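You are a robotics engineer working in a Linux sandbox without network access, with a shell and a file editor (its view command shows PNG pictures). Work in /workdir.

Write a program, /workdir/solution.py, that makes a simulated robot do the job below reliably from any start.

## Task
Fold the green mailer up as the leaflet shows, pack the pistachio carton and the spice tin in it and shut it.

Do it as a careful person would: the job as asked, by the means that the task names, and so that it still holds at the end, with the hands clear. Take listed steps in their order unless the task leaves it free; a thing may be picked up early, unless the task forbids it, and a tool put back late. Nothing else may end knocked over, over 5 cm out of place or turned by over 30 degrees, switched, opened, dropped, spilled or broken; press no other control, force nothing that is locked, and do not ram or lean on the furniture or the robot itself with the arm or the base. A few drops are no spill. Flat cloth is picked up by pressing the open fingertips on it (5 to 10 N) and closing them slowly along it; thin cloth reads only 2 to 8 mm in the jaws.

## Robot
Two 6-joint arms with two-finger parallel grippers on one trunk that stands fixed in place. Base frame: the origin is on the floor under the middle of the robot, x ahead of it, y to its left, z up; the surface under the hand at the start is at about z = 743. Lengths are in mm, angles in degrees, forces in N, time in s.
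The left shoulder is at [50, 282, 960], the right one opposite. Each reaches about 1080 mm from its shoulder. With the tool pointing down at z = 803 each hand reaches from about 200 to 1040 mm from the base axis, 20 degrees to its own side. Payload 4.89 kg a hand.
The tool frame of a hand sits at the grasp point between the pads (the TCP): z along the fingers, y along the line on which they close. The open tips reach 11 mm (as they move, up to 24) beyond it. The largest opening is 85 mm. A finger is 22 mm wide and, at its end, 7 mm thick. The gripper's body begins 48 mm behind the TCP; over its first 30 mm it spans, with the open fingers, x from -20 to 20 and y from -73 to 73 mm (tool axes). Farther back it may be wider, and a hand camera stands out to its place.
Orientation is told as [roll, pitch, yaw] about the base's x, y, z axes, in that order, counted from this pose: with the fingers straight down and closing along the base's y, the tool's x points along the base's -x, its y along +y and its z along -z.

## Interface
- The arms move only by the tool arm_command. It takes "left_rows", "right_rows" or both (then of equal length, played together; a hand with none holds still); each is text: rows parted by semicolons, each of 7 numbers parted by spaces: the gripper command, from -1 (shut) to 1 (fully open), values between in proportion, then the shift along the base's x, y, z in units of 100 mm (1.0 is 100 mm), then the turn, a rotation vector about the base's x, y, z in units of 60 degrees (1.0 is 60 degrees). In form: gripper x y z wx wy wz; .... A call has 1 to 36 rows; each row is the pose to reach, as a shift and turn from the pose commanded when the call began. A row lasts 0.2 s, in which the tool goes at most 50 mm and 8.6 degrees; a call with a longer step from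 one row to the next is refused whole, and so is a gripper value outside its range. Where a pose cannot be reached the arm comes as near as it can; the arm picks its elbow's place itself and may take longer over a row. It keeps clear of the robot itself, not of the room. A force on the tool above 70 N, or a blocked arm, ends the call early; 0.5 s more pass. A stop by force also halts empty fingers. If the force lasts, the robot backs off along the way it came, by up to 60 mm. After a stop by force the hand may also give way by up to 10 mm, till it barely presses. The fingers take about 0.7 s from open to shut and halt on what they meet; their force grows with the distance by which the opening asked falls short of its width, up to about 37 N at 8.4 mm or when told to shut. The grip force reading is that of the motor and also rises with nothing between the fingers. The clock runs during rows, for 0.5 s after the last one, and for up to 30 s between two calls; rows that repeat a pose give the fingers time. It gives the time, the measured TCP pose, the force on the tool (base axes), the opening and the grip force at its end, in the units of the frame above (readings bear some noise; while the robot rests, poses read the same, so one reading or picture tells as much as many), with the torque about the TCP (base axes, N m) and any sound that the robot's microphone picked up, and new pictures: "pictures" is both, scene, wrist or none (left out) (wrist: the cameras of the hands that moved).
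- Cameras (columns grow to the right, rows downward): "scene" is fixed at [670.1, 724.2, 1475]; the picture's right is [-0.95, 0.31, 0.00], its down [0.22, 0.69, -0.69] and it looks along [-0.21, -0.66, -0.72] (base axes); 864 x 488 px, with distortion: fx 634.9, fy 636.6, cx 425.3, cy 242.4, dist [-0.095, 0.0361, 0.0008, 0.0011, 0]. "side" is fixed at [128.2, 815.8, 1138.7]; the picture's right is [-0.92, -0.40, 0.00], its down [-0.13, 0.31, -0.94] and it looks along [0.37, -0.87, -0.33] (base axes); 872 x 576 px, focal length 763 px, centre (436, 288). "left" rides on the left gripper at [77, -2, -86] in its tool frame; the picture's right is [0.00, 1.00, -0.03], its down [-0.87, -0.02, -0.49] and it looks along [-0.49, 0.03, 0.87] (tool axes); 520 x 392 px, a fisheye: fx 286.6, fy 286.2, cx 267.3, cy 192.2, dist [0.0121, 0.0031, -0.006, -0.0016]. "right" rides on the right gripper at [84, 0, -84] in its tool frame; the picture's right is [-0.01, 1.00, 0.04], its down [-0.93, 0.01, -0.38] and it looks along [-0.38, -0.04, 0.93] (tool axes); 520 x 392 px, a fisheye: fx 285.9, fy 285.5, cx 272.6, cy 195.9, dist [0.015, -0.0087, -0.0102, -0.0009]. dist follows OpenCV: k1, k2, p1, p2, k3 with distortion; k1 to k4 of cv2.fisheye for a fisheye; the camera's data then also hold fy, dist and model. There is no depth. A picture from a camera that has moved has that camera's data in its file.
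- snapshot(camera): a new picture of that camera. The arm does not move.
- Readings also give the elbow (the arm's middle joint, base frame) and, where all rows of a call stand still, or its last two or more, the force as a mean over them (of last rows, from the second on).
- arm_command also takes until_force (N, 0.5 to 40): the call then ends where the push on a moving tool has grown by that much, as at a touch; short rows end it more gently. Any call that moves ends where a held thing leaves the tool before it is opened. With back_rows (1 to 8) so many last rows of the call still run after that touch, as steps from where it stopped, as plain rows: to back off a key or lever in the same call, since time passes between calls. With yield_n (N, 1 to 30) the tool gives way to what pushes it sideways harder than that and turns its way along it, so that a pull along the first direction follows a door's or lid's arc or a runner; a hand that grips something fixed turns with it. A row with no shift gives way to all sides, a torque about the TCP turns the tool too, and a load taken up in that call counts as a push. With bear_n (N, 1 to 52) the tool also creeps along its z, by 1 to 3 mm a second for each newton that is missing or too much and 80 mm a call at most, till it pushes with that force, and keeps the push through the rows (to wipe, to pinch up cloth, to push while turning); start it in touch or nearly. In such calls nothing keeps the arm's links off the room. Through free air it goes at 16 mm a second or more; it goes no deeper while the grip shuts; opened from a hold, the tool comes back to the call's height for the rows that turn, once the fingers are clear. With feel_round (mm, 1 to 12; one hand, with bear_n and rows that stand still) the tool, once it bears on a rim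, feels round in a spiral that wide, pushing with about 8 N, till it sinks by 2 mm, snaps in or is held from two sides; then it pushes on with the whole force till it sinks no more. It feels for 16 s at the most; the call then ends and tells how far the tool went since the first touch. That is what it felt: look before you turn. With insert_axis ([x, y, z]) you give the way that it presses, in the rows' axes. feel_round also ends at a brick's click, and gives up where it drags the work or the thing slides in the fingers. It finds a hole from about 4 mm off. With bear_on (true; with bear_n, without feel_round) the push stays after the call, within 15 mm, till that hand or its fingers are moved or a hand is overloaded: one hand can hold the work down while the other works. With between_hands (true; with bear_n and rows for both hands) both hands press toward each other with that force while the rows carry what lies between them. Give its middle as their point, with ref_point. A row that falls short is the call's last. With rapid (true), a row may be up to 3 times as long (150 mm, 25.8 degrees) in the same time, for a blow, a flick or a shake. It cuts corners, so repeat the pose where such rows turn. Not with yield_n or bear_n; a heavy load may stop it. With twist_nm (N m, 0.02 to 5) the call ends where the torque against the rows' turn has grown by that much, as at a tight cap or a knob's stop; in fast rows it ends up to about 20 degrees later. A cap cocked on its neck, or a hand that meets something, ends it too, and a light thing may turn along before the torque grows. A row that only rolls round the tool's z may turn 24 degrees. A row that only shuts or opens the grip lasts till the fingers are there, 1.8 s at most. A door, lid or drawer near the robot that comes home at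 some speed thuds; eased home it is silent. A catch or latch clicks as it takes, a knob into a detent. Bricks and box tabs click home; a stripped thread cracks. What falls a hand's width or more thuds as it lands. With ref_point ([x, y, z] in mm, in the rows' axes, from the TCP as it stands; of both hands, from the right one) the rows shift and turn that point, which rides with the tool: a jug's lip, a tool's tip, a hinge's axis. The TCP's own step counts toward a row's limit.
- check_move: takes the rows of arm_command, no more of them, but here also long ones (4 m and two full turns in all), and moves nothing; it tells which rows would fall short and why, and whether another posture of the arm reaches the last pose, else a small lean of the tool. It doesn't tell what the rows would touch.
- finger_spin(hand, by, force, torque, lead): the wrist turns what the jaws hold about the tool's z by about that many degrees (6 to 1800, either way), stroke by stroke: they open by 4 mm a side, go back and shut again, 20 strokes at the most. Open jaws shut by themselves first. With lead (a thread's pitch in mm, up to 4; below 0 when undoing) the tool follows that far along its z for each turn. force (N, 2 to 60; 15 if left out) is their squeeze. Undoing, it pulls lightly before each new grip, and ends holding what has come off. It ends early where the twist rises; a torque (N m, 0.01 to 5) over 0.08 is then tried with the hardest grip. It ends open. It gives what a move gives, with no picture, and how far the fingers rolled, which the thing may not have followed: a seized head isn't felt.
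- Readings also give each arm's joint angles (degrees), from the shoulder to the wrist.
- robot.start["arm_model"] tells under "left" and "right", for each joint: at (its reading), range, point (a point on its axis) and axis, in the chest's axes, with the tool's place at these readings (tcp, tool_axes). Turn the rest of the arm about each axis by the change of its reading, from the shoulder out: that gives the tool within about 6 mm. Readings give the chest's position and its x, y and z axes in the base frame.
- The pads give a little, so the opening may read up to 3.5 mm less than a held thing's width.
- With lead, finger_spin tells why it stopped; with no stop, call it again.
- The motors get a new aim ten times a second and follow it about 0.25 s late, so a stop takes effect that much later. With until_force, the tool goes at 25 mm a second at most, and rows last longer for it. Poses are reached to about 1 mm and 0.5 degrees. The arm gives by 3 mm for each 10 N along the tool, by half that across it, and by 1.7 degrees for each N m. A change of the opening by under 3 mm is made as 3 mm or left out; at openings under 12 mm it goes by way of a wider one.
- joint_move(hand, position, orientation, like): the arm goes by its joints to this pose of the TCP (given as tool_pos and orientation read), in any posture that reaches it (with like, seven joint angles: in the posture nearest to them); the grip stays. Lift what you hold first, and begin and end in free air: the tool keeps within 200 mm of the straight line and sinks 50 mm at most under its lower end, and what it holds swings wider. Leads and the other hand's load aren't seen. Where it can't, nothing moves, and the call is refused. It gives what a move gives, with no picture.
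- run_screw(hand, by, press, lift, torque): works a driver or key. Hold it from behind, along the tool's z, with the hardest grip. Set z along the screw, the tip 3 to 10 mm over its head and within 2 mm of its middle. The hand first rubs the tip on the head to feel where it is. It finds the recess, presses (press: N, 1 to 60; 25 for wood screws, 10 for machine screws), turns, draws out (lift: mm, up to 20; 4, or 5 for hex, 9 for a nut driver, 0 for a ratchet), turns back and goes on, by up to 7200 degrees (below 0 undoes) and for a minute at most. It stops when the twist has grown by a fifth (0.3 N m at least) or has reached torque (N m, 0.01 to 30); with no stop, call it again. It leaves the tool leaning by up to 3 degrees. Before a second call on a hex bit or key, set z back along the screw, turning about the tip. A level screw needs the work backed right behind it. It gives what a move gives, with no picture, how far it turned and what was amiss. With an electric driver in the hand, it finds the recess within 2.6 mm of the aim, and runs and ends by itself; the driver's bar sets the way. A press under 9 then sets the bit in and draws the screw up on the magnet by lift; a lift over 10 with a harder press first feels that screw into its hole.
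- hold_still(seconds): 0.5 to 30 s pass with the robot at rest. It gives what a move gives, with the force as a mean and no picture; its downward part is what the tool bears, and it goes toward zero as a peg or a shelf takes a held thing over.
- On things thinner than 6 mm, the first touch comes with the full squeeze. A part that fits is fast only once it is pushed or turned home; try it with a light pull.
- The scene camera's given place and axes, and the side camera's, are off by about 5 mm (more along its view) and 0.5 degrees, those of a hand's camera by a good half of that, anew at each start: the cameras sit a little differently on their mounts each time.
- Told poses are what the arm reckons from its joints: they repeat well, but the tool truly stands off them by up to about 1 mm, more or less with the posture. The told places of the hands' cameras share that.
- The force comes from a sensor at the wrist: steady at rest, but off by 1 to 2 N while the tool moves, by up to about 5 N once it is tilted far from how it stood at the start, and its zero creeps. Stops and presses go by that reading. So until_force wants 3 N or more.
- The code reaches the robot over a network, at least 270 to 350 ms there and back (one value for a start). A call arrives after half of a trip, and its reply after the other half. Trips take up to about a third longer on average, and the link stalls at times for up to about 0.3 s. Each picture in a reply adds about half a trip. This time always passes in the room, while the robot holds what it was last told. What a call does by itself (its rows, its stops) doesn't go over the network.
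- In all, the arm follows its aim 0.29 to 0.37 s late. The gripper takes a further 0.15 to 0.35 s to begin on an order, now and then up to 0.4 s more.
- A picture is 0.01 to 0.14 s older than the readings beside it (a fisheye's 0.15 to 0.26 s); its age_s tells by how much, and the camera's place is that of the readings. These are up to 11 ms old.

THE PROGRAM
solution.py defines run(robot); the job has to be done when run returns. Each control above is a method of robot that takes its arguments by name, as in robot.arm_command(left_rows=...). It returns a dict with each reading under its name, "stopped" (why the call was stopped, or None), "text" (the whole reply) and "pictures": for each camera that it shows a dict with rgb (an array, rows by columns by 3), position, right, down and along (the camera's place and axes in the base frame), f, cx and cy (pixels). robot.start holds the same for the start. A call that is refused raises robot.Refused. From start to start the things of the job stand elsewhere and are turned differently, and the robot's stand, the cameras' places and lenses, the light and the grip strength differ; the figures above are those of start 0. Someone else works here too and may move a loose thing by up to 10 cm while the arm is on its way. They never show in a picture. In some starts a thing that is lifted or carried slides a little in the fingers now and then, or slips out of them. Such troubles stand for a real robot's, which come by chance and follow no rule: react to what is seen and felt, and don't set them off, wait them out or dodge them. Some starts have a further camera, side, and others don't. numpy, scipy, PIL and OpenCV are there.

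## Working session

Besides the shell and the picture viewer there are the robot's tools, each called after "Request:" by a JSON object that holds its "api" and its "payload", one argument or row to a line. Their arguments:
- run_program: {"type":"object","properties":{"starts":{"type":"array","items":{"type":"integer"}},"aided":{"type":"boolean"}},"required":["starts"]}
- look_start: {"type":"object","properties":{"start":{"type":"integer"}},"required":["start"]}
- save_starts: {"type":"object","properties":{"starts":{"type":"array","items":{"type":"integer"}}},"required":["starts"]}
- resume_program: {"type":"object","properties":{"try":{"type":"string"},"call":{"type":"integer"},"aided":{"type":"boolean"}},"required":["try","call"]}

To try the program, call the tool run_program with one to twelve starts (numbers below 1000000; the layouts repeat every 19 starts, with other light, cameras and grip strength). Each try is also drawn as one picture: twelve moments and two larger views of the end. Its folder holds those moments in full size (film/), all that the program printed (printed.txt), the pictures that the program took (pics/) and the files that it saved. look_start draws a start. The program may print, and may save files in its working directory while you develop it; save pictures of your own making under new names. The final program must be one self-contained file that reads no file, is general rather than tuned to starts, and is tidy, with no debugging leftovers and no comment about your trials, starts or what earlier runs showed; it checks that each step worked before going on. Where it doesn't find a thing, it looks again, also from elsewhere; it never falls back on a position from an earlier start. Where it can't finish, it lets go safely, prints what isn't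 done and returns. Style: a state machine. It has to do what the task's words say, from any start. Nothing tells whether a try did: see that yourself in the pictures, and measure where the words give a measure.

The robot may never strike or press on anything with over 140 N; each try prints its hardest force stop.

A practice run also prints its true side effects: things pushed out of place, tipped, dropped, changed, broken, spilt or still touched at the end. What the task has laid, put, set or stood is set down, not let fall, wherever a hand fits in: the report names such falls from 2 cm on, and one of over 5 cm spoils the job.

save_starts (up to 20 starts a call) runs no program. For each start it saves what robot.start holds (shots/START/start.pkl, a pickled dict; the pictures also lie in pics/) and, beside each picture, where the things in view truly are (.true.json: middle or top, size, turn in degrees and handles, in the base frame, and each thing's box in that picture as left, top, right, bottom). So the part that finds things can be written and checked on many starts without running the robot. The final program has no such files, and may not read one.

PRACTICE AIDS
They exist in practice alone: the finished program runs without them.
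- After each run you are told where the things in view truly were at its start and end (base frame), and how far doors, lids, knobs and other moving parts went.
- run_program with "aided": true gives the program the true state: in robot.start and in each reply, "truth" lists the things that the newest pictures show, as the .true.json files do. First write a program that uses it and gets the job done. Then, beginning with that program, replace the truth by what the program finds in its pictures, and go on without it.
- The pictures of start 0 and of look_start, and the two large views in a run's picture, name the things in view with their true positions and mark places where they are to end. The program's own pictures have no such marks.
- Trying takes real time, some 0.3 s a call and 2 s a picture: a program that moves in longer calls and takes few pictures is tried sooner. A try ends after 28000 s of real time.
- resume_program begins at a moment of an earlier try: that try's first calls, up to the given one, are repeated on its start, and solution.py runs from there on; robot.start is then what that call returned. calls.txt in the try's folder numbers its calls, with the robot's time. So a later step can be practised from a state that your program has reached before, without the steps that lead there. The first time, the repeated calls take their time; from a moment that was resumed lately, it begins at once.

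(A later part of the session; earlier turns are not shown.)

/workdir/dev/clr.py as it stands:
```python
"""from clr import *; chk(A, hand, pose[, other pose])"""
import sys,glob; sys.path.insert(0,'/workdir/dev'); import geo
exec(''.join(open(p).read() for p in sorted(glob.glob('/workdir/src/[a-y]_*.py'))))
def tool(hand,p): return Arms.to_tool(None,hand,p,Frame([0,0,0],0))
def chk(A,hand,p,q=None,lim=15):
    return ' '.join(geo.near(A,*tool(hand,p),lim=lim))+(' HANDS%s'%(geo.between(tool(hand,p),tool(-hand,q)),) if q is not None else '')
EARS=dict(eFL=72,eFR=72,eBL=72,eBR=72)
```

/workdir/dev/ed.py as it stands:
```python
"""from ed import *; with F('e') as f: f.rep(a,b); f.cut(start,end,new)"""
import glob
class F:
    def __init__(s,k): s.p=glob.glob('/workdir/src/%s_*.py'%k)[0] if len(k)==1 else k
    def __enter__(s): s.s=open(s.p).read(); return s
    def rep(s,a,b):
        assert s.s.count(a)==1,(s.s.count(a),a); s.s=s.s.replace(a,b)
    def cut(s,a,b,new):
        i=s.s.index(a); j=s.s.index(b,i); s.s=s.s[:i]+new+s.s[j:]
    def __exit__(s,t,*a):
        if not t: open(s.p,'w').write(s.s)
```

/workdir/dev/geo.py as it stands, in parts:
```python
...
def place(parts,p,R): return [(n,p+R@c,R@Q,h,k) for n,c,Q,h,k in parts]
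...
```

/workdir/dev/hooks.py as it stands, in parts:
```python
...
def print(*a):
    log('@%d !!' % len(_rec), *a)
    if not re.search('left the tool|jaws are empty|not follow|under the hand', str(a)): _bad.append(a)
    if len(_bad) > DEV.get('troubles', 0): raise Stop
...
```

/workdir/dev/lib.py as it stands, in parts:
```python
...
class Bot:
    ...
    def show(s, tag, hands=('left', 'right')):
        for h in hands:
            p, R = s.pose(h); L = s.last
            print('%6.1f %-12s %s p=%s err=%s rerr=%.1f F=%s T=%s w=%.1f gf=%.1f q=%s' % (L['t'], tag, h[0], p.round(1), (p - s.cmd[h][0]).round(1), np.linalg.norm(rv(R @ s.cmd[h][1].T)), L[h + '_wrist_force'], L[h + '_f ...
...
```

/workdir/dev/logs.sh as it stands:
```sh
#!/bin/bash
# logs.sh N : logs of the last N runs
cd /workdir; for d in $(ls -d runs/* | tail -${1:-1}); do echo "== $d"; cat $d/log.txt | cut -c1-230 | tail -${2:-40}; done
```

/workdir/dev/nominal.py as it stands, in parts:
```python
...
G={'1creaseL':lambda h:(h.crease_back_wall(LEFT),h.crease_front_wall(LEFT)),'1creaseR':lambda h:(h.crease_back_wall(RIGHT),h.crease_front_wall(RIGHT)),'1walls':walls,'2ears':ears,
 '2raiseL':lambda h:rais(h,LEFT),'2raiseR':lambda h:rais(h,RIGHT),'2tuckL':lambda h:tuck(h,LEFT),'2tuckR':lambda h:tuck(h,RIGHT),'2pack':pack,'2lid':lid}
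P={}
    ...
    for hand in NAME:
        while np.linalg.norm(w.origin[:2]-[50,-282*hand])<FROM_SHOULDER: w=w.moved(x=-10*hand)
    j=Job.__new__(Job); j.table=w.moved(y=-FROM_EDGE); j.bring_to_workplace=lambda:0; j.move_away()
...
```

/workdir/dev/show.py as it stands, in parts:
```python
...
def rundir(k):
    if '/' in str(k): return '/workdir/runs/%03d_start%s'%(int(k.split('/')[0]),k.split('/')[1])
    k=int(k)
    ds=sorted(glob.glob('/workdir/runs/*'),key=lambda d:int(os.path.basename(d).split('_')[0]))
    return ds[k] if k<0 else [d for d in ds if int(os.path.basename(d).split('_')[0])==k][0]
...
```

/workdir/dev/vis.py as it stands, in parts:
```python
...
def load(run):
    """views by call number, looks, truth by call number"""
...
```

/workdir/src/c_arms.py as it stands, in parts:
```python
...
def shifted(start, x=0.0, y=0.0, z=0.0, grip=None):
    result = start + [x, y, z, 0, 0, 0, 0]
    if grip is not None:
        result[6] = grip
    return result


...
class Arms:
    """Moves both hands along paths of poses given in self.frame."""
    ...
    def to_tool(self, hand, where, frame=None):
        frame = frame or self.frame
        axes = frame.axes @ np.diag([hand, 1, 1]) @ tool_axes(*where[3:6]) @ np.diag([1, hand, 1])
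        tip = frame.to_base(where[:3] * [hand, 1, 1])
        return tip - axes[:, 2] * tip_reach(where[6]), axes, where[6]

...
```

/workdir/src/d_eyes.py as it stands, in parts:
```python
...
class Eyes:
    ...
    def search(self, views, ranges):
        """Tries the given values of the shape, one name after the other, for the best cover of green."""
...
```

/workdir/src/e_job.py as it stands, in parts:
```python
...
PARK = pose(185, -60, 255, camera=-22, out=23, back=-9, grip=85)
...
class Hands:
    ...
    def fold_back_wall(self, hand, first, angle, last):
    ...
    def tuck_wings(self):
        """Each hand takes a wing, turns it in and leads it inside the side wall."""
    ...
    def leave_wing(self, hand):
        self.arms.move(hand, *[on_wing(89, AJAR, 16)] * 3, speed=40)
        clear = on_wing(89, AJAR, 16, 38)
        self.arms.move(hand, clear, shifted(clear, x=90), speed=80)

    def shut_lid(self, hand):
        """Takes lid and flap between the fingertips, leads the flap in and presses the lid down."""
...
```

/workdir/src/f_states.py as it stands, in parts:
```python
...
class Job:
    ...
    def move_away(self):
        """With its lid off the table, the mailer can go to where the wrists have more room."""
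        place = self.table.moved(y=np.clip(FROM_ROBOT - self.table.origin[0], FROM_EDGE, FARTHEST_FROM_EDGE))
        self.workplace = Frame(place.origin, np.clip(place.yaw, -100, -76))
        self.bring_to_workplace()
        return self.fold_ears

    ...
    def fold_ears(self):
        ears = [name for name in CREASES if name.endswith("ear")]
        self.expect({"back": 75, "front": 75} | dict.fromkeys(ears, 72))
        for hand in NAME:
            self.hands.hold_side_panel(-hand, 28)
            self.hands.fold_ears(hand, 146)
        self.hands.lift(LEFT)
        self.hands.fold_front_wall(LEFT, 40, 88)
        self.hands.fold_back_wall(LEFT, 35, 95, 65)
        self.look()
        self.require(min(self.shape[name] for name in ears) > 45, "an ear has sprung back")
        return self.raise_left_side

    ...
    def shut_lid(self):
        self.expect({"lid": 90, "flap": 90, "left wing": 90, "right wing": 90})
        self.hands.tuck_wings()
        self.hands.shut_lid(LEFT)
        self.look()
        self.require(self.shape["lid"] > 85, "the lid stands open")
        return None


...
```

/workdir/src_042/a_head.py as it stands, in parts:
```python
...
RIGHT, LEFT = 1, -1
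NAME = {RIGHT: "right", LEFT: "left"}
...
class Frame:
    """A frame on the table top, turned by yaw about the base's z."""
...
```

```bash
cd /workdir && cat > dev/scan.py <<'E'
import pickle,glob,re
for k,n,part,t in pickle.load(open(sorted(glob.glob('/workdir/runs/*/scan.pkl'))[-1],'rb')):
    if 'every row' in t: continue
    m=re.search(r'\(row (\d+)',t); p=part[int(m[1])-1] if m else None
    print(k,n,t[:5],re.sub(r'; no clear.*|\(1 is.*?\)','',t[27:])[:110],p and p[0],p and [int(v) for v in p[1 if t[0]=='l' else 2]])
E
python3 dev/scan.py; python3 - <<'E'
import pickle,numpy as np
s=pickle.load(open('/workdir/shots/0/start.pkl','rb')); m=s['arm_model']['left']
for k,v in m.items(): print(k,np.round(v,1).tolist() if k!='axis' else np.round(v,2).tolist())
E
```

```text
7 2lid left   row 8 (row 8: joint 3 at its end ; short by 39.0 mm and 0.0 degrees shut_lid [20, -24, 178, 0, 0, 26, 63]
7 2lid left   row 2, 3, 4, 5, 6 (row 2: joint 3 at its end ; short by 7.0 mm and 1.0 degrees shut_lid [20, -24, 133, 0, 0, 26, 63]
at [4.3, 14.1, 0.0, 94.1, 108.1, 90.0, 4.3]
range [[-170.0, 170.0], [-95.0, 112.0], [0.0, 0.0], [2.0, 164.0], [-66.0, 273.0], [-170.0, 170.0], [-175.0, 175.0]]
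point [[60.0, 420.0, 0.0], [49.6, 282.4, 0.0], [49.6, 282.4, 0.0], [162.9, 405.2, 412.2], [534.2, 377.1, 289.9], [524.7, 250.4, 289.9], [624.3, 242.9, 189.8]]
axis [[0.0, 0.0, -1.0], [0.08, 1.0, 0.0], [0.0, 0.0, 0.0], [0.08, 1.0, 0.0], [-0.08, -1.0, 0.0], [1.0, -0.08, -0.0], [0.0, -0.0, 1.0]]Traceback (most recent call last):
  File "<stdin>", line 3, in <module>
    return _wrapfunc(a, 'round', decimals=decimals, out=out)
    return _wrapit(obj, method, *args, **kwds)
    result = getattr(arr, method)(*args, **kwds)
numpy._core._exceptions._UFuncOutputCastingError: Cannot cast ufunc 'multiply' output from dtype('float64') to dtype('bool') with casting rule 'same_kind'
```

```bash
cd /workdir && sed -i 's/\[50,-282\*hand\]/[60,-420*hand]/' dev/nominal.py && echo "pickle.dump((P,WP),open('/tmp/nom.pkl','wb'))" >> dev/nominal.py && cat > dev/kin.py <<'E'
"""offline arm model: fk, ik, capsule distances"""
import sys,pickle; sys.path.insert(0,'/workdir/dev')
from clr import *
AM=pickle.load(open('/workdir/shots/0/start.pkl','rb'))['arm_model']; CH=np.array([0,0,960.])
def fk(h,q):
    m=AM[NAME[h]]; R=np.eye(3); t=CH.copy(); P=[]; A=[]; ax=np.array(m['axis']); Q=Rotation.from_rotvec(ax*np.radians(np.array(q)-m['at'])[:,None]).as_matrix()
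    for p,a,r in zip(np.array(m['point']),ax,Q): P.append(R@p+t); A.append(R@a); t=R@(p-r@p)+t; R=R@r
    return np.array(P),np.array(A),R@m['tcp']+t,R@np.array(m['tool_axes']).T
def ik(h,p,R,q):
    q=np.array(q,float)
    for _ in range(40):
        P,A,t,Q=fk(h,q); e=np.r_[p-t,200*Rotation.from_matrix(R@Q.T).as_rotvec()]
        if np.abs(e).max()<.5: break
        J=np.vstack([np.cross(A,t-P).T,200*A.T]); d=J.T@np.linalg.solve(J@J.T+100*np.eye(6),e); q+=np.degrees(d)*min(1,.3/np.abs(d).max())
    return q,np.abs(e).max()
def segs(h,q):
    P,A,t,R=fk(h,q); z=R[:,2]; w3=t-242*z; u=lambda v:v/np.linalg.norm(v)
    return dict(up=(P[1],P[3]+u(P[5]-P[4])*130),fore=(P[3],P[4]),w1=(P[4]-40*u(P[5]-P[4]),P[5]),w2=(P[5]-20*u(w3-P[5]),w3),w3=(w3-20*z,t-110*z),cam=(t-110*z,t-95*z+75*R[:,0]))
S=np.linspace(0,1,14)[:,None]
def gap(a,b):
    return min((round(np.linalg.norm((s[0]+S*(s[1]-s[0]))[:,None]-(r[0]+S*(r[1]-r[0])),axis=2).min()),n,m) for n,s in a.items() for m,r in b.items())
def own(h,q):
    s=segs(h,q); b=np.array([60,-420*h,960.])
    return gap({k:s[k] for k in('w1','w2','w3','cam')},{'up':s['up'],'base':(b-[0,0,300],b)}),gap({k:s[k] for k in('w3','cam')},{'fore':s['fore']})
if __name__=='__main__':
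    import show
    for k,ns in (('43/8',[107,108]),('43/14',[157,158]),('43/2',[138])):
        rec=pickle.load(open(show.rundir(k)+'/rec.pkl','rb'))
        for n in ns:
            q={h:rec[n-1]['rep'][NAME[h]+'_joint angles'] for h in NAME}; print(k,n,gap(segs(-1,q[-1]),segs(1,q[1])),own(-1,q[-1]),own(1,q[1]),np.round(q[-1]),np.round(q[1]))
    for k in ('42','43/5','43/9','43/0'):
        rec=[r for r in pickle.load(open(show.rundir(k)+'/rec.pkl','rb')) if 'left_joint angles' in r['rep']]
        print(k,sorted((gap(segs(-1,r['rep']['left_joint angles']),segs(1,r['rep']['right_joint angles'])),r['tag'][:12]) for r in rec)[:3])
E
python3 dev/kin.py
```

```text
43/8 107 (90, 'w3', 'w2') ((374, 'w2', 'up'), (162, 'w3', 'fore')) ((373, 'w2', 'up'), (156, 'w3', 'fore')) [ 37.  54.   0.  62. 116.  90. -20.] [   8.   54.    0.   67.  103.   66. -120.]
43/8 108 (90, 'w3', 'w2') ((374, 'w2', 'up'), (162, 'w3', 'fore')) ((373, 'w2', 'up'), (156, 'w3', 'fore')) [ 37.  54.   0.  62. 116.  90. -20.] [   8.   54.    0.   67.  103.   66. -120.]
43/14 157 (428, 'cam', 'cam') ((323, 'w2', 'up'), (159, 'w3', 'fore')) ((123, 'w2', 'up'), (150, 'w3', 'fore')) [ 21.  30.   0. 120. 152.  75. -81.] [-31.  26.   0. 159. 184.  42. -20.]
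43/14 158 (428, 'cam', 'cam') ((323, 'w2', 'up'), (159, 'w3', 'fore')) ((123, 'w2', 'up'), (150, 'w3', 'fore')) [ 21.  30.   0. 120. 152.  75. -81.] [-31.  26.   0. 159. 184.  42. -20.]
43/2 138 (459, 'cam', 'cam') ((124, 'w2', 'up'), (147, 'w3', 'fore')) ((318, 'w2', 'up'), (159, 'w3', 'fore')) [-26.  23.   0. 159. 194.  45. -10.] [ 15.  28.   0. 121. 151.  75. -85.]
42 [((137, 'cam', 'w3'), 'bend_side<st'), ((138, 'w3', 'cam'), 'bend_side<st'), ((141, 'w3', 'w3'), 'crease_rim<t')]
43/5 [((113, 'w3', 'w2'), 'pry<crease_f'), ((117, 'w3', 'w2'), 'pry<crease_f'), ((117, 'w3', 'w2'), 'pry<crease_f')]
43/9 [((121, 'w3', 'up'), 'fold_front_w'), ((126, 'w3', 'up'), 'fold_front_w'), ((134, 'w3', 'up'), 'fold_front_w')]
43/0 [((142, 'cam', 'w3'), 'pry<crease_f'), ((155, 'cam', 'cam'), 'pry<crease_f'), ((155, 'cam', 'cam'), 'pry<crease_f')]
```

```bash
cd /workdir; cat > dev/kscan.py <<'E'
import sys,pickle; sys.path.insert(0,'/workdir/dev')
from kin import *
P,WP=pickle.load(open('/tmp/nom.pkl','rb'))
for k,w in WP.items():
    out=[]
    for n,path in P.items():
        fr=Frame(*w[n[0]]); q={h:AM[NAME[h]]['at'] for h in NAME}; worst={}
        def note(key,bad,txt):
            if bad>worst.get(key,(0,))[0]: worst[key]=(bad,txt)
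        for i,p in enumerate([('park',PARK,PARK)]+path):
            for h in NAME:
                q[h],e=ik(h,*Arms.to_tool(None,h,np.array(p[1 if h<0 else 2],float),fr)[:2],q[h]); t='%s %s%d'%(NAME[h][0],p[0][:9],i)
                note('elb',q[h][3]-153,'elbow%.0f %s'%(q[h][3],t)); note('far',25-q[h][3]+e,'far%.0f %s'%(q[h][3],t)); note('j7',abs(q[h][6])-165,'j7 %.0f %s'%(q[h][6],t)); note('j6',abs(q[h][5]-90)-72,'j6 %.0f %s'%(q[h][5],t))
            g=gap(segs(-1,q[-1]),segs(1,q[1])); note('gap',(135 if 'up' in g else 108)-g[0],'%s %s%d'%(g,p[0][:9],i))
        if worst: out.append(n+': '+', '.join(t for _,t in worst.values()))
    print(k,[(*map(int,v[0][:2]),int(v[1])) for v in w.values()],' | '.join(out))
E
python3 dev/nominal.py . 'range(19)' >/dev/null && python3 dev/kscan.py
```

```text
0 [(483, 5, -89), (600, 7, -89)] 
1 [(443, 20, -79), (573, 45, -79)] 
2 [(440, 93, -81), (572, 114, -81)] 1walls: elbow154 l fold_back30 | 2lid: elbow153 l leave_win19
3 [(440, -14, -92), (573, -19, -92)] 
4 [(522, -68, -87), (600, -64, -87)] 
5 [(621, -74, -80), (621, -74, -80)] 
6 [(642, 21, -58), (642, 21, -76)] 1creaseL: (95, 'w3', 'w2') pry12
7 [(509, -227, -100), (596, -242, -100)] 2lid: far5 l shut_lid21, elbow158 r leave_win24
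8 [(680, -81, -59), (680, -81, -76)] 1creaseL: (83, 'w3', 'w2') pry12
9 [(411, -58, -87), (544, -51, -87)] 
10 [(562, 136, -75), (594, 144, -76)] 
11 [(581, -3, -99), (598, -6, -99)] 
12 [(535, -173, -102), (595, -186, -100)] 2lid: far21 l shut_lid21, elbow156 r leave_win24
13 [(477, -42, -92), (600, -47, -92)] 
14 [(429, -137, -101), (559, -162, -100)] 2lid: elbow159 r leave_win24
15 [(548, -204, -96), (599, -209, -96)] 2lid: far13 l shut_lid21, elbow156 r leave_win24
16 [(469, -142, -99), (597, -162, -99)] 2lid: elbow154 r leave_win24
17 [(476, -129, -98), (597, -146, -98)] 
18 [(549, -179, -89), (600, -178, -89)] 2lid: elbow154 r leave_win24
```

```bash
cd /workdir && cat > /tmp/e.py <<'E'
import sys; sys.path.insert(0,'/workdir/dev')
from ed import *
with F('f') as f:
    f.rep("np.clip(place.yaw, -100, -76)","np.clip(place.yaw, -92, -76)")
    f.rep("self.hands.shut_lid(LEFT)",'self.hands.shut_lid(RIGHT if self.shape["y"] < -120 else LEFT)')
with F('/workdir/dev/nominal.py') as f:
    f.rep("'2lid':lid}","'2lid':lid,'2lidR':lambda h:(h.tuck_wings(),h.shut_lid(RIGHT))}")
E
python3 /tmp/e.py; python3 dev/nominal.py '^2' '[7,11,12,14,15,16,17,18]' >/dev/null && python3 dev/kscan.py; python3 -c "
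import pickle; P,_=pickle.load(open('/tmp/nom.pkl','rb'))
for p in P['2lid'][15:27]: print(p[0],[int(v) for v in p[1]],[int(v) for v in p[2]])"
```

```text
7 [(509, -227, -100), (596, -242, -92)] 2lid: far9 l shut_lid21, elbow157 r leave_win24 | 2lidR: elbow157 r leave_win8
11 [(581, -3, -99), (598, -6, -92)] 
12 [(535, -173, -102), (595, -186, -92)] 2lid: elbow155 r leave_win24 | 2lidR: elbow155 r leave_win8
14 [(429, -137, -101), (559, -162, -92)] 2lid: elbow159 r leave_win24 | 2lidR: elbow159 r leave_win8
15 [(548, -204, -96), (599, -209, -92)] 2lid: far19 l shut_lid21, elbow155 r leave_win24 | 2lidR: elbow155 r leave_win8
16 [(469, -142, -99), (597, -162, -92)] 2lid: elbow154 r leave_win24 | 2lidR: elbow154 r leave_win8
17 [(476, -129, -98), (597, -146, -92)] 
18 [(549, -179, -89), (600, -178, -89)] 2lid: elbow154 r leave_win24 | 2lidR: elbow154 r leave_win8
tuck_wings [79, 15, 131, -94, -1, -16, 0] [79, 15, 131, -94, -1, -16, 0]
tuck_wings [79, -19, 87, -94, -1, -56, 0] [79, -19, 87, -94, -1, -56, 0]
leave_wing [83, -51, 108, -89, 0, -56, 16] [83, -19, 87, -89, 0, -56, 0]
leave_wing [173, -51, 108, -89, 0, -56, 16] [83, -19, 87, -89, 0, -56, 0]
shut_lid [170, -24, 203, 0, 0, 26, 63] [83, -19, 87, -89, 0, -56, 0]
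shut_lid [20, -24, 178, 0, 0, 26, 63] [83, -19, 87, -89, 0, -56, 0]
shut_lid [20, -24, 133, 0, 0, 26, 63] [83, -19, 87, -89, 0, -56, 0]
leave_wing [20, -24, 133, 0, 0, 26, 63] [83, -51, 108, -89, 0, -56, 16]
leave_wing [20, -24, 133, 0, 0, 26, 63] [173, -51, 108, -89, 0, -56, 16]
shut_lid [20, -24, 133, 0, 0, 26, 63] [170, -30, 120, 0, 25, 0, 0]
hold [20, -24, 133, 0, 0, 26, 63] [97, -18, 64, 0, 25, 0, 0]
shut_lid [20, -30, 81, 0, 0, -35, 40] [97, -18, 64, 0, 25, 0, 0]
```

```bash
cd /workdir && cat > /tmp/e.py <<'E'
import sys; sys.path.insert(0,'/workdir/dev')
from ed import *
with F('f') as f:
    f.rep("fold_back_wall(LEFT, 35, 95, 65)","fold_back_wall(LEFT, 45, 95, 65)")
with F('e') as f:
    f.rep("clear, shifted(clear, x=90), speed=80)","clear, clear + [90, 0, 5, 0, 0, 16, 0], speed=80, leeway=25)")
E
python3 /tmp/e.py; ./full 1
```

```text
(no output)
```

Request:
{"api": "run_program", "payload": {
  "starts": [2,7,8,14],
  "aided": true
}}

```text
start 2: the program ran to its end; ended at 779 s after 330 calls; force stops 0; side effects: none; picture: runs/045_start2/film.png
truly, at the start (base frame, mm): green mailer middle [521.0, 106.0, 741.0], turned -39.0 degrees; pistachio carton middle [414.0, 456.0, 748.0], turned 116.0 degrees; green mailer inside top [524.0, 109.0, 742.0], turned -39.0 degrees; spice tin middle [490.0, -195.0, 748.0], turned -97.0 degrees; green mailer right front ear middle [558.0, -33.0, 741.0], turned to -0.0 degrees (shut 90.0, open 0.0); green mailer left lid wing middle [548.0, 306.0, 741.0], turned to 0.0 degrees (shut 90.0, open 0.0); green mailer left back ear middle [485.0, 244.0, 741.0], turned to 0.0 degrees (shut 90.0, open 0.0); green mailer right wall top middle [645.0, 7.0, 741.0], turned to 0.0 degrees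 (shut 90.0, open 0.0); green mailer right outer wall middle [618.0, 28.0, 741.0], turned to -0.0 degrees (shut 90.0, open 0.0); green mailer lid middle [629.0, 240.0, 741.0], turned to -0.0 degrees (shut 90.0, open 0.0); green mailer right inner wall middle [671.0, -14.0, 741.0], turned to 0.0 degrees (shut 90.0, open 0.0); green mailer tuck flap middle [680.0, 304.0, 741.0], turned to -0.0 degrees (shut 90.0, open 0.0); green mailer front wall middle [467.0, 38.0, 741.0], turned to 0.0 degrees (shut 90.0, open 0.0); green mailer back wall middle [576.0, 174.0, 741.0], turned to -0.0 degrees (shut 90.0, open 0.0); green mailer left outer wall middle [424.0, 183.0, 741.0], turned to -0.0 degrees (shut 90.0, open 0.0); green mailer left wall top middle [398.0, 204.0, 741.0], turned to 0.0 degrees (shut 90.0, open 0.0)
truly, at the end (base frame, mm): green mailer middle [597.0, 116.0, 741.0], turned -81.0 degrees; pistachio carton middle [414.0, 456.0, 748.0], turned 116.0 degrees; green mailer inside top [601.0, 116.0, 742.0], turned -81.0 degrees; spice tin middle [614.0, 106.0, 751.0], turned -72.0 degrees; green mailer right lid wing middle [672.0, 22.0, 857.0], turned to -0.4 degrees (shut 90.0, open 0.0); green mailer left lid wing middle [639.0, 228.0, 857.0], turned to 0.0 degrees (shut 90.0, open 0.0); green mailer right wall top middle [611.0, 26.0, 802.0], turned to 92.1 degrees (shut 90.0, open 0.0); green mailer left wall top middle [583.0, 205.0, 801.0], turned to 92.7 degrees (shut 90.0, open 0.0); green mailer tuck flap middle [658.0, 125.0, 938.0], turned to 1.2 degrees (shut 90.0, open 0.0); green mailer right front ear middle [579.0, 21.0, 770.0], turned to 89.5 degrees (shut 90.0, open 0.0); green mailer left front ear middle [551.0, 200.0, 770.0],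 turned to 89.5 degrees (shut 90.0, open 0.0); green mailer right outer wall middle [611.0, 23.0, 771.0], turned to 89.5 degrees (shut 90.0, open 0.0); green mailer left outer wall middle [582.0, 208.0, 771.0], turned to 89.5 degrees (shut 90.0, open 0.0); green mailer right inner wall middle [610.0, 30.0, 771.0], turned to 87.3 degrees (shut 90.0, open 0.0); green mailer left inner wall middle [583.0, 201.0, 771.0], turned to 86.6 degrees (shut 90.0, open 0.0); green mailer lid middle [656.0, 125.0, 857.0], turned to -1.0 degrees (shut 90.0, open 0.0)
truly, parts that move: green mailer right front ear turns from 90 (shut) to 0 (open) degrees: -0 at the start, -3.6 to 142.1 on the way, 89.5 at the end; green mailer left lid wing turns from 90 (shut) to 0 (open) degrees: 0 at the start, 0 to 0 on the way, 0 at the end; green mailer left back ear turns from 90 (shut) to 0 (open) degrees: 0 at the start, -1.2 to 138.6 on the way, 89.5 at the end; green mailer right wall top turns from 90 (shut) to 0 (open) degrees: 0 at the start, -0.2 to 93.1 on the way, 92.1 at the end; green mailer right outer wall turns from 90 (shut) to 0 (open) degrees: -0 at the start, -0 to 90.5 on the way, 89.5 at the end; green mailer lid turns from 90 (shut) to 0 (open) degrees: -0 at the start, -1.3 to 10.6 on the way, -1 at the end; green mailer right inner wall turns from 90 (shut) to 0 (open) degrees: 0 at the start, 0 to 115.7 on the way, 87.3 at the end; green mailer tuck flap turns from 90 (shut) to 0 (open) degrees: -0 at the start, -0 to 2.5 on the way, 1.2 at the end

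start 7: the program ran to its end; ended at 118 s after 55 calls; force stops 0; side effects: none; picture: runs/045_start7/film.png
truly, at the start (base frame, mm): green mailer middle [551.0, -234.0, 734.0], turned -67.0 degrees; pistachio carton middle [644.0, 173.0, 742.0], turned 10.0 degrees; green mailer inside top [555.0, -233.0, 736.0], turned -67.0 degrees; spice tin middle [534.0, -432.0, 741.0], turned -92.0 degrees; green mailer right front ear middle [517.0, -374.0, 734.0], turned to -0.0 degrees (shut 90.0, open 0.0); green mailer right wall top middle [613.0, -380.0, 734.0], turned to 0.0 degrees (shut 90.0, open 0.0); green mailer right inner wall middle [626.0, -410.0, 734.0], turned to 0.0 degrees (shut 90.0, open 0.0); green mailer right outer wall middle [600.0, -349.0, 734.0], turned to -0.0 degrees (shut 90.0, open 0.0); green mailer front wall middle [471.0, -269.0, 734.0], turned to 0.0 degrees (shut 90.0, open 0.0); green mailer left inner wall middle [476.0, -59.0, 734.0], turned to 0.0 degrees (shut 90.0, open 0.0); green mailer left back ear middle [585.0, -95.0, 734.0], turned to 0.0 degrees (shut 90.0, open 0.0); green mailer left wall top middle [489.0, -89.0, 734.0], turned to 0.0 degrees (shut 90.0, open 0.0); green mailer left lid wing middle [669.0, -70.0, 734.0], turned to 0.0 degrees (shut 90.0, open 0.0); green mailer left outer wall middle [502.0, -120.0, 734.0], turned to -0.0 degrees (shut 90.0, open 0.0); green mailer right back ear middle [675.0, -307.0, 734.0], turned to 0.0 degrees (shut 90.0, open 0.0); green mailer back wall middle [631.0, -200.0, 734.0], turned to -0.0 degrees (shut 90.0, open 0.0)
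truly, at the end (base frame, mm): green mailer middle [551.0, -234.0, 734.0], turned -67.0 degrees; pistachio carton middle [644.0, 173.0, 742.0], turned 10.0 degrees; green mailer inside top [555.0, -233.0, 736.0], turned -67.0 degrees; spice tin middle [534.0, -432.0, 741.0], turned -92.0 degrees; green mailer left inner wall middle [476.0, -59.0, 734.0], turned to -0.0 degrees (shut 90.0, open 0.0); green mailer right inner wall middle [626.0, -410.0, 734.0], turned to -0.0 degrees (shut 90.0, open 0.0); green mailer left wall top middle [489.0, -89.0, 734.0], turned to 0.0 degrees (shut 90.0, open 0.0); green mailer right wall top middle [613.0, -380.0, 734.0], turned to 0.0 degrees (shut 90.0, open 0.0); green mailer left front ear middle [427.0, -162.0, 734.0], turned to -0.0 degrees (shut 90.0, open 0.0); green mailer right front ear middle [517.0, -374.0, 734.0], turned to -0.0 degrees (shut 90.0, open 0.0); green mailer left outer wall middle [502.0, -120.0, 734.0], turned to -0.0 degrees (shut 90.0, open 0.0); green mailer right outer wall middle [600.0, -349.0, 734.0], turned to -0.0 degrees (shut 90.0, open 0.0); green mailer left back ear middle [585.0, -95.0, 734.0], turned to 0.0 degrees (shut 90.0, open 0.0); green mailer right back ear middle [675.0, -307.0, 734.0], turned to -0.0 degrees (shut 90.0, open 0.0); green mailer front wall middle [471.0, -269.0, 734.0], turned to -0.0 degrees (shut 90.0, open 0.0); green mailer back wall middle [631.0, -200.0, 734.0], turned to -0.0 degrees (shut 90.0, open 0.0)
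truly, parts that move: green mailer right front ear turns from 90 (shut) to 0 (open) degrees: -0 at the start, -0 to -0 on the way, -0 at the end; green mailer right wall top turns from 90 (shut) to 0 (open) degrees: 0 at the start, 0 to 0 on the way, 0 at the end; green mailer right inner wall turns from 90 (shut) to 0 (open) degrees: 0 at the start, 0 to 0 on the way, -0 at the end; green mailer right outer wall turns from 90 (shut) to 0 (open) degrees: -0 at the start, -0 to -0 on the way, -0 at the end; green mailer front wall turns from 90 (shut) to 0 (open) degrees: 0 at the start, 0 to 0 on the way, -0 at the end; green mailer left inner wall turns from 90 (shut) to 0 (open) degrees: 0 at the start, 0 to 0 on the way, -0 at the end; green mailer left back ear turns from 90 (shut) to 0 (open) degrees: 0 at the start, 0 to 0 on the way, 0 at the end; green mailer left wall top turns from 90 (shut) to 0 (open) degrees: 0 at the start, 0 to 0 on the way, 0 at the end

start 8: the program ran to its end; ended at 123 s after 71 calls; force stops 0; side effects: none; picture: runs/045_start8/film.png
truly, at the start (base frame, mm): green mailer middle [722.0, -55.0, 743.0], turned -12.0 degrees; pistachio carton middle [556.0, 238.0, 751.0], turned -77.0 degrees; green mailer inside top [723.0, -51.0, 745.0], turned -12.0 degrees; spice tin middle [821.0, -237.0, 751.0], turned -49.0 degrees; green mailer left lid wing middle [655.0, 136.0, 743.0], turned to 0.0 degrees (shut 90.0, open 0.0); green mailer front wall middle [705.0, -140.0, 743.0], turned to 0.0 degrees (shut 90.0, open 0.0); green mailer left front ear middle [592.0, -115.0, 743.0], turned to -0.0 degrees (shut 90.0, open 0.0); green mailer left back ear middle [627.0, 52.0, 743.0], turned to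 0.0 degrees (shut 90.0, open 0.0); green mailer tuck flap middle [774.0, 194.0, 743.0], turned to -0.0 degrees (shut 90.0, open 0.0); green mailer right front ear middle [817.0, -162.0, 743.0], turned to -0.0 degrees (shut 90.0, open 0.0); green mailer lid middle [758.0, 114.0, 743.0], turned to -0.0 degrees (shut 90.0, open 0.0); green mailer left inner wall middle [535.0, -16.0, 743.0], turned to 0.0 degrees (shut 90.0, open 0.0); green mailer left outer wall middle [601.0, -30.0, 743.0], turned to -0.0 degrees (shut 90.0, open 0.0); green mailer left wall top middle [568.0, -23.0, 743.0], turned to 0.0 degrees (shut 90.0, open 0.0); green mailer back wall middle [740.0, 31.0, 743.0], turned to -0.0 degrees (shut 90.0, open 0.0); green mailer right outer wall middle [844.0, -80.0, 743.0], turned to -0.0 degrees (shut 90.0, open 0.0)
truly, at the end (base frame, mm): green mailer middle [722.0, -55.0, 743.0], turned -12.0 degrees; pistachio carton middle [556.0, 238.0, 751.0], turned -77.0 degrees; green mailer inside top [723.0, -51.0, 745.0], turned -12.0 degrees; spice tin middle [821.0, -237.0, 751.0], turned -49.0 degrees; green mailer right outer wall middle [844.0, -80.0, 743.0], turned to -0.0 degrees (shut 90.0, open 0.0); green mailer right wall top middle [877.0, -87.0, 743.0], turned to 0.0 degrees (shut 90.0, open 0.0); green mailer right inner wall middle [910.0, -94.0, 743.0], turned to -0.0 degrees (shut 90.0, open 0.0); green mailer right front ear middle [817.0, -162.0, 743.0], turned to 0.0 degrees (shut 90.0, open 0.0); green mailer left wall top middle [568.0, -23.0, 743.0], turned to 0.0 degrees (shut 90.0, open 0.0); green mailer left outer wall middle [601.0, -30.0, 743.0], turned to -0.0 degrees (shut 90.0, open 0.0); green mailer left inner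 wall middle [535.0, -16.0, 743.0], turned to -0.0 degrees (shut 90.0, open 0.0); green mailer right back ear middle [852.0, 6.0, 743.0], turned to 0.0 degrees (shut 90.0, open 0.0); green mailer left front ear middle [592.0, -115.0, 743.0], turned to -0.0 degrees (shut 90.0, open 0.0); green mailer left back ear middle [627.0, 52.0, 743.0], turned to 0.0 degrees (shut 90.0, open 0.0); green mailer front wall middle [705.0, -140.0, 743.0], turned to -0.0 degrees (shut 90.0, open 0.0); green mailer back wall middle [740.0, 31.0, 743.0], turned to -0.0 degrees (shut 90.0, open 0.0)
truly, parts that move: green mailer left lid wing turns from 90 (shut) to 0 (open) degrees: 0 at the start, 0 to 0 on the way, 0 at the end; green mailer front wall turns from 90 (shut) to 0 (open) degrees: 0 at the start, 0 to 0 on the way, -0 at the end; green mailer left front ear turns from 90 (shut) to 0 (open) degrees: -0 at the start, -0 to -0 on the way, -0 at the end; green mailer left back ear turns from 90 (shut) to 0 (open) degrees: 0 at the start, 0 to 0 on the way, 0 at the end; green mailer tuck flap turns from 90 (shut) to 0 (open) degrees: -0 at the start, -0 to -0 on the way, 0 at the end; green mailer right front ear turns from 90 (shut) to 0 (open) degrees: -0 at the start, -0 to -0 on the way, 0 at the end; green mailer lid turns from 90 (shut) to 0 (open) degrees: -0 at the start, -0 to -0 on the way, -0 at the end; green mailer left inner wall turns from 90 (shut) to 0 (open) degrees: 0 at the start, 0 to 0 on the way, -0 at the end

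start 14: the program ran to its end; ended at 819 s after 367 calls; force stops 0; side effects: none; picture: runs/045_start14/film.png
truly, at the start (base frame, mm): green mailer middle [419.0, -257.0, 737.0], turned -55.0 degrees; pistachio carton middle [513.0, 53.0, 745.0], turned -99.0 degrees; green mailer inside top [423.0, -255.0, 739.0], turned -55.0 degrees; spice tin middle [381.0, -501.0, 745.0], turned -107.0 degrees; green mailer left lid wing middle [502.0, -72.0, 737.0], turned to 0.0 degrees (shut 90.0, open 0.0); green mailer left back ear middle [424.0, -114.0, 737.0], turned to 0.0 degrees (shut 90.0, open 0.0); green mailer right inner wall middle [528.0, -414.0, 737.0], turned to 0.0 degrees (shut 90.0, open 0.0); green mailer right front ear middle [415.0, -400.0, 737.0], turned to -0.0 degrees (shut 90.0, open 0.0); green mailer right wall top middle [509.0, -387.0, 737.0], turned to 0.0 degrees (shut 90.0, open 0.0); green mailer lid middle [561.0, -159.0, 737.0], turned to -0.0 degrees (shut 90.0, open 0.0); green mailer back wall middle [491.0, -207.0, 737.0], turned to -0.0 degrees (shut 90.0, open 0.0); green mailer left outer wall middle [349.0, -155.0, 737.0], turned to -0.0 degrees (shut 90.0, open 0.0); green mailer left wall top middle [330.0, -127.0, 737.0], turned to 0.0 degrees (shut 90.0, open 0.0); green mailer right outer wall middle [490.0, -359.0, 737.0], turned to -0.0 degrees (shut 90.0, open 0.0); green mailer left inner wall middle [311.0, -100.0, 737.0], turned to 0.0 degrees (shut 90.0, open 0.0); green mailer tuck flap middle [628.0, -112.0, 737.0], turned to -0.0 degrees (shut 90.0, open 0.0)
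truly, at the end (base frame, mm): green mailer middle [572.0, -169.0, 737.0], turned -93.0 degrees; pistachio carton middle [513.0, 187.0, 745.0], turned -11.0 degrees; green mailer inside top [576.0, -169.0, 739.0], turned -93.0 degrees; spice tin middle [387.0, -442.0, 745.0], turned -83.0 degrees; green mailer left lid wing middle [636.0, -67.0, 854.0], turned to 0.0 degrees (shut 90.0, open 0.0); green mailer left wall top middle [576.0, -78.0, 799.0], turned to 90.2 degrees (shut 90.0, open 0.0); green mailer tuck flap middle [634.0, -171.0, 935.0], turned to 1.2 degrees (shut 90.0, open 0.0); green mailer right front ear middle [536.0, -257.0, 767.0], turned to 89.5 degrees (shut 90.0, open 0.0); green mailer left front ear middle [544.0, -77.0, 767.0], turned to 89.5 degrees (shut 90.0, open 0.0); green mailer left outer wall middle [576.0, -75.0, 768.0], turned to 89.5 degrees (shut 90.0, open 0.0); green mailer left inner wall middle [576.0, -82.0, 768.0], turned to 89.1 degrees (shut 90.0, open 0.0); green mailer right wall top middle [568.0, -259.0, 798.0], turned to 92.7 degrees (shut 90.0, open 0.0); green mailer right outer wall middle [568.0, -262.0, 768.0], turned to 89.5 degrees (shut 90.0, open 0.0); green mailer lid middle [631.0, -171.0, 853.0], turned to -1.0 degrees (shut 90.0, open 0.0); green mailer left back ear middle [608.0, -80.0, 767.0], turned to 89.5 degrees (shut 90.0, open 0.0); green mailer right inner wall middle [568.0, -255.0, 768.0], turned to 86.6 degrees (shut 90.0, open 0.0)
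truly, parts that move: green mailer left lid wing turns from 90 (shut) to 0 (open) degrees: 0 at the start, 0 to 0 on the way, 0 at the end; green mailer left back ear turns from 90 (shut) to 0 (open) degrees: 0 at the start, -1.2 to 135.4 on the way, 89.5 at the end; green mailer right inner wall turns from 90 (shut) to 0 (open) degrees: 0 at the start, 0 to 109.4 on the way, 86.6 at the end; green mailer right front ear turns from 90 (shut) to 0 (open) degrees: -0 at the start, -4.1 to 142.5 on the way, 89.5 at the end; green mailer right wall top turns from 90 (shut) to 0 (open) degrees: 0 at the start, -0.2 to 94 on the way, 92.7 at the end; green mailer lid turns from 90 (shut) to 0 (open) degrees: -0 at the start, -1.1 to 10.5 on the way, -1 at the end; green mailer back wall turns from 90 (shut) to 0 (open) degrees: -0 at the start, -0 to 135.3 on the way, 88.9 at the end; green mailer left outer wall turns from 90 (shut) to 0 (open) degrees: -0 at the start, -0 to 91.6 on the way, 89.5 at the end
```

```bash
cd /workdir; dev/logs.sh 4 | grep -E '==|!!|reach|Error|Trace' | cut -c1-170
```

```text
== runs/045_start14
@30 !! square blank: a finger came down on something
@367 !! pack tin: a hand does not reach its place
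== runs/045_start2
Traceback (most recent call last):
NameError: name 'TIN_ASIDE' is not defined
== runs/045_start7
@37 !! square blank: the pistachio carton is not in sight
@55 !! square blank: the pistachio carton is not in sight
== runs/045_start8
@32 !! find mailer: a hand does not reach its place
@71 !! find mailer: a hand does not reach its place
```

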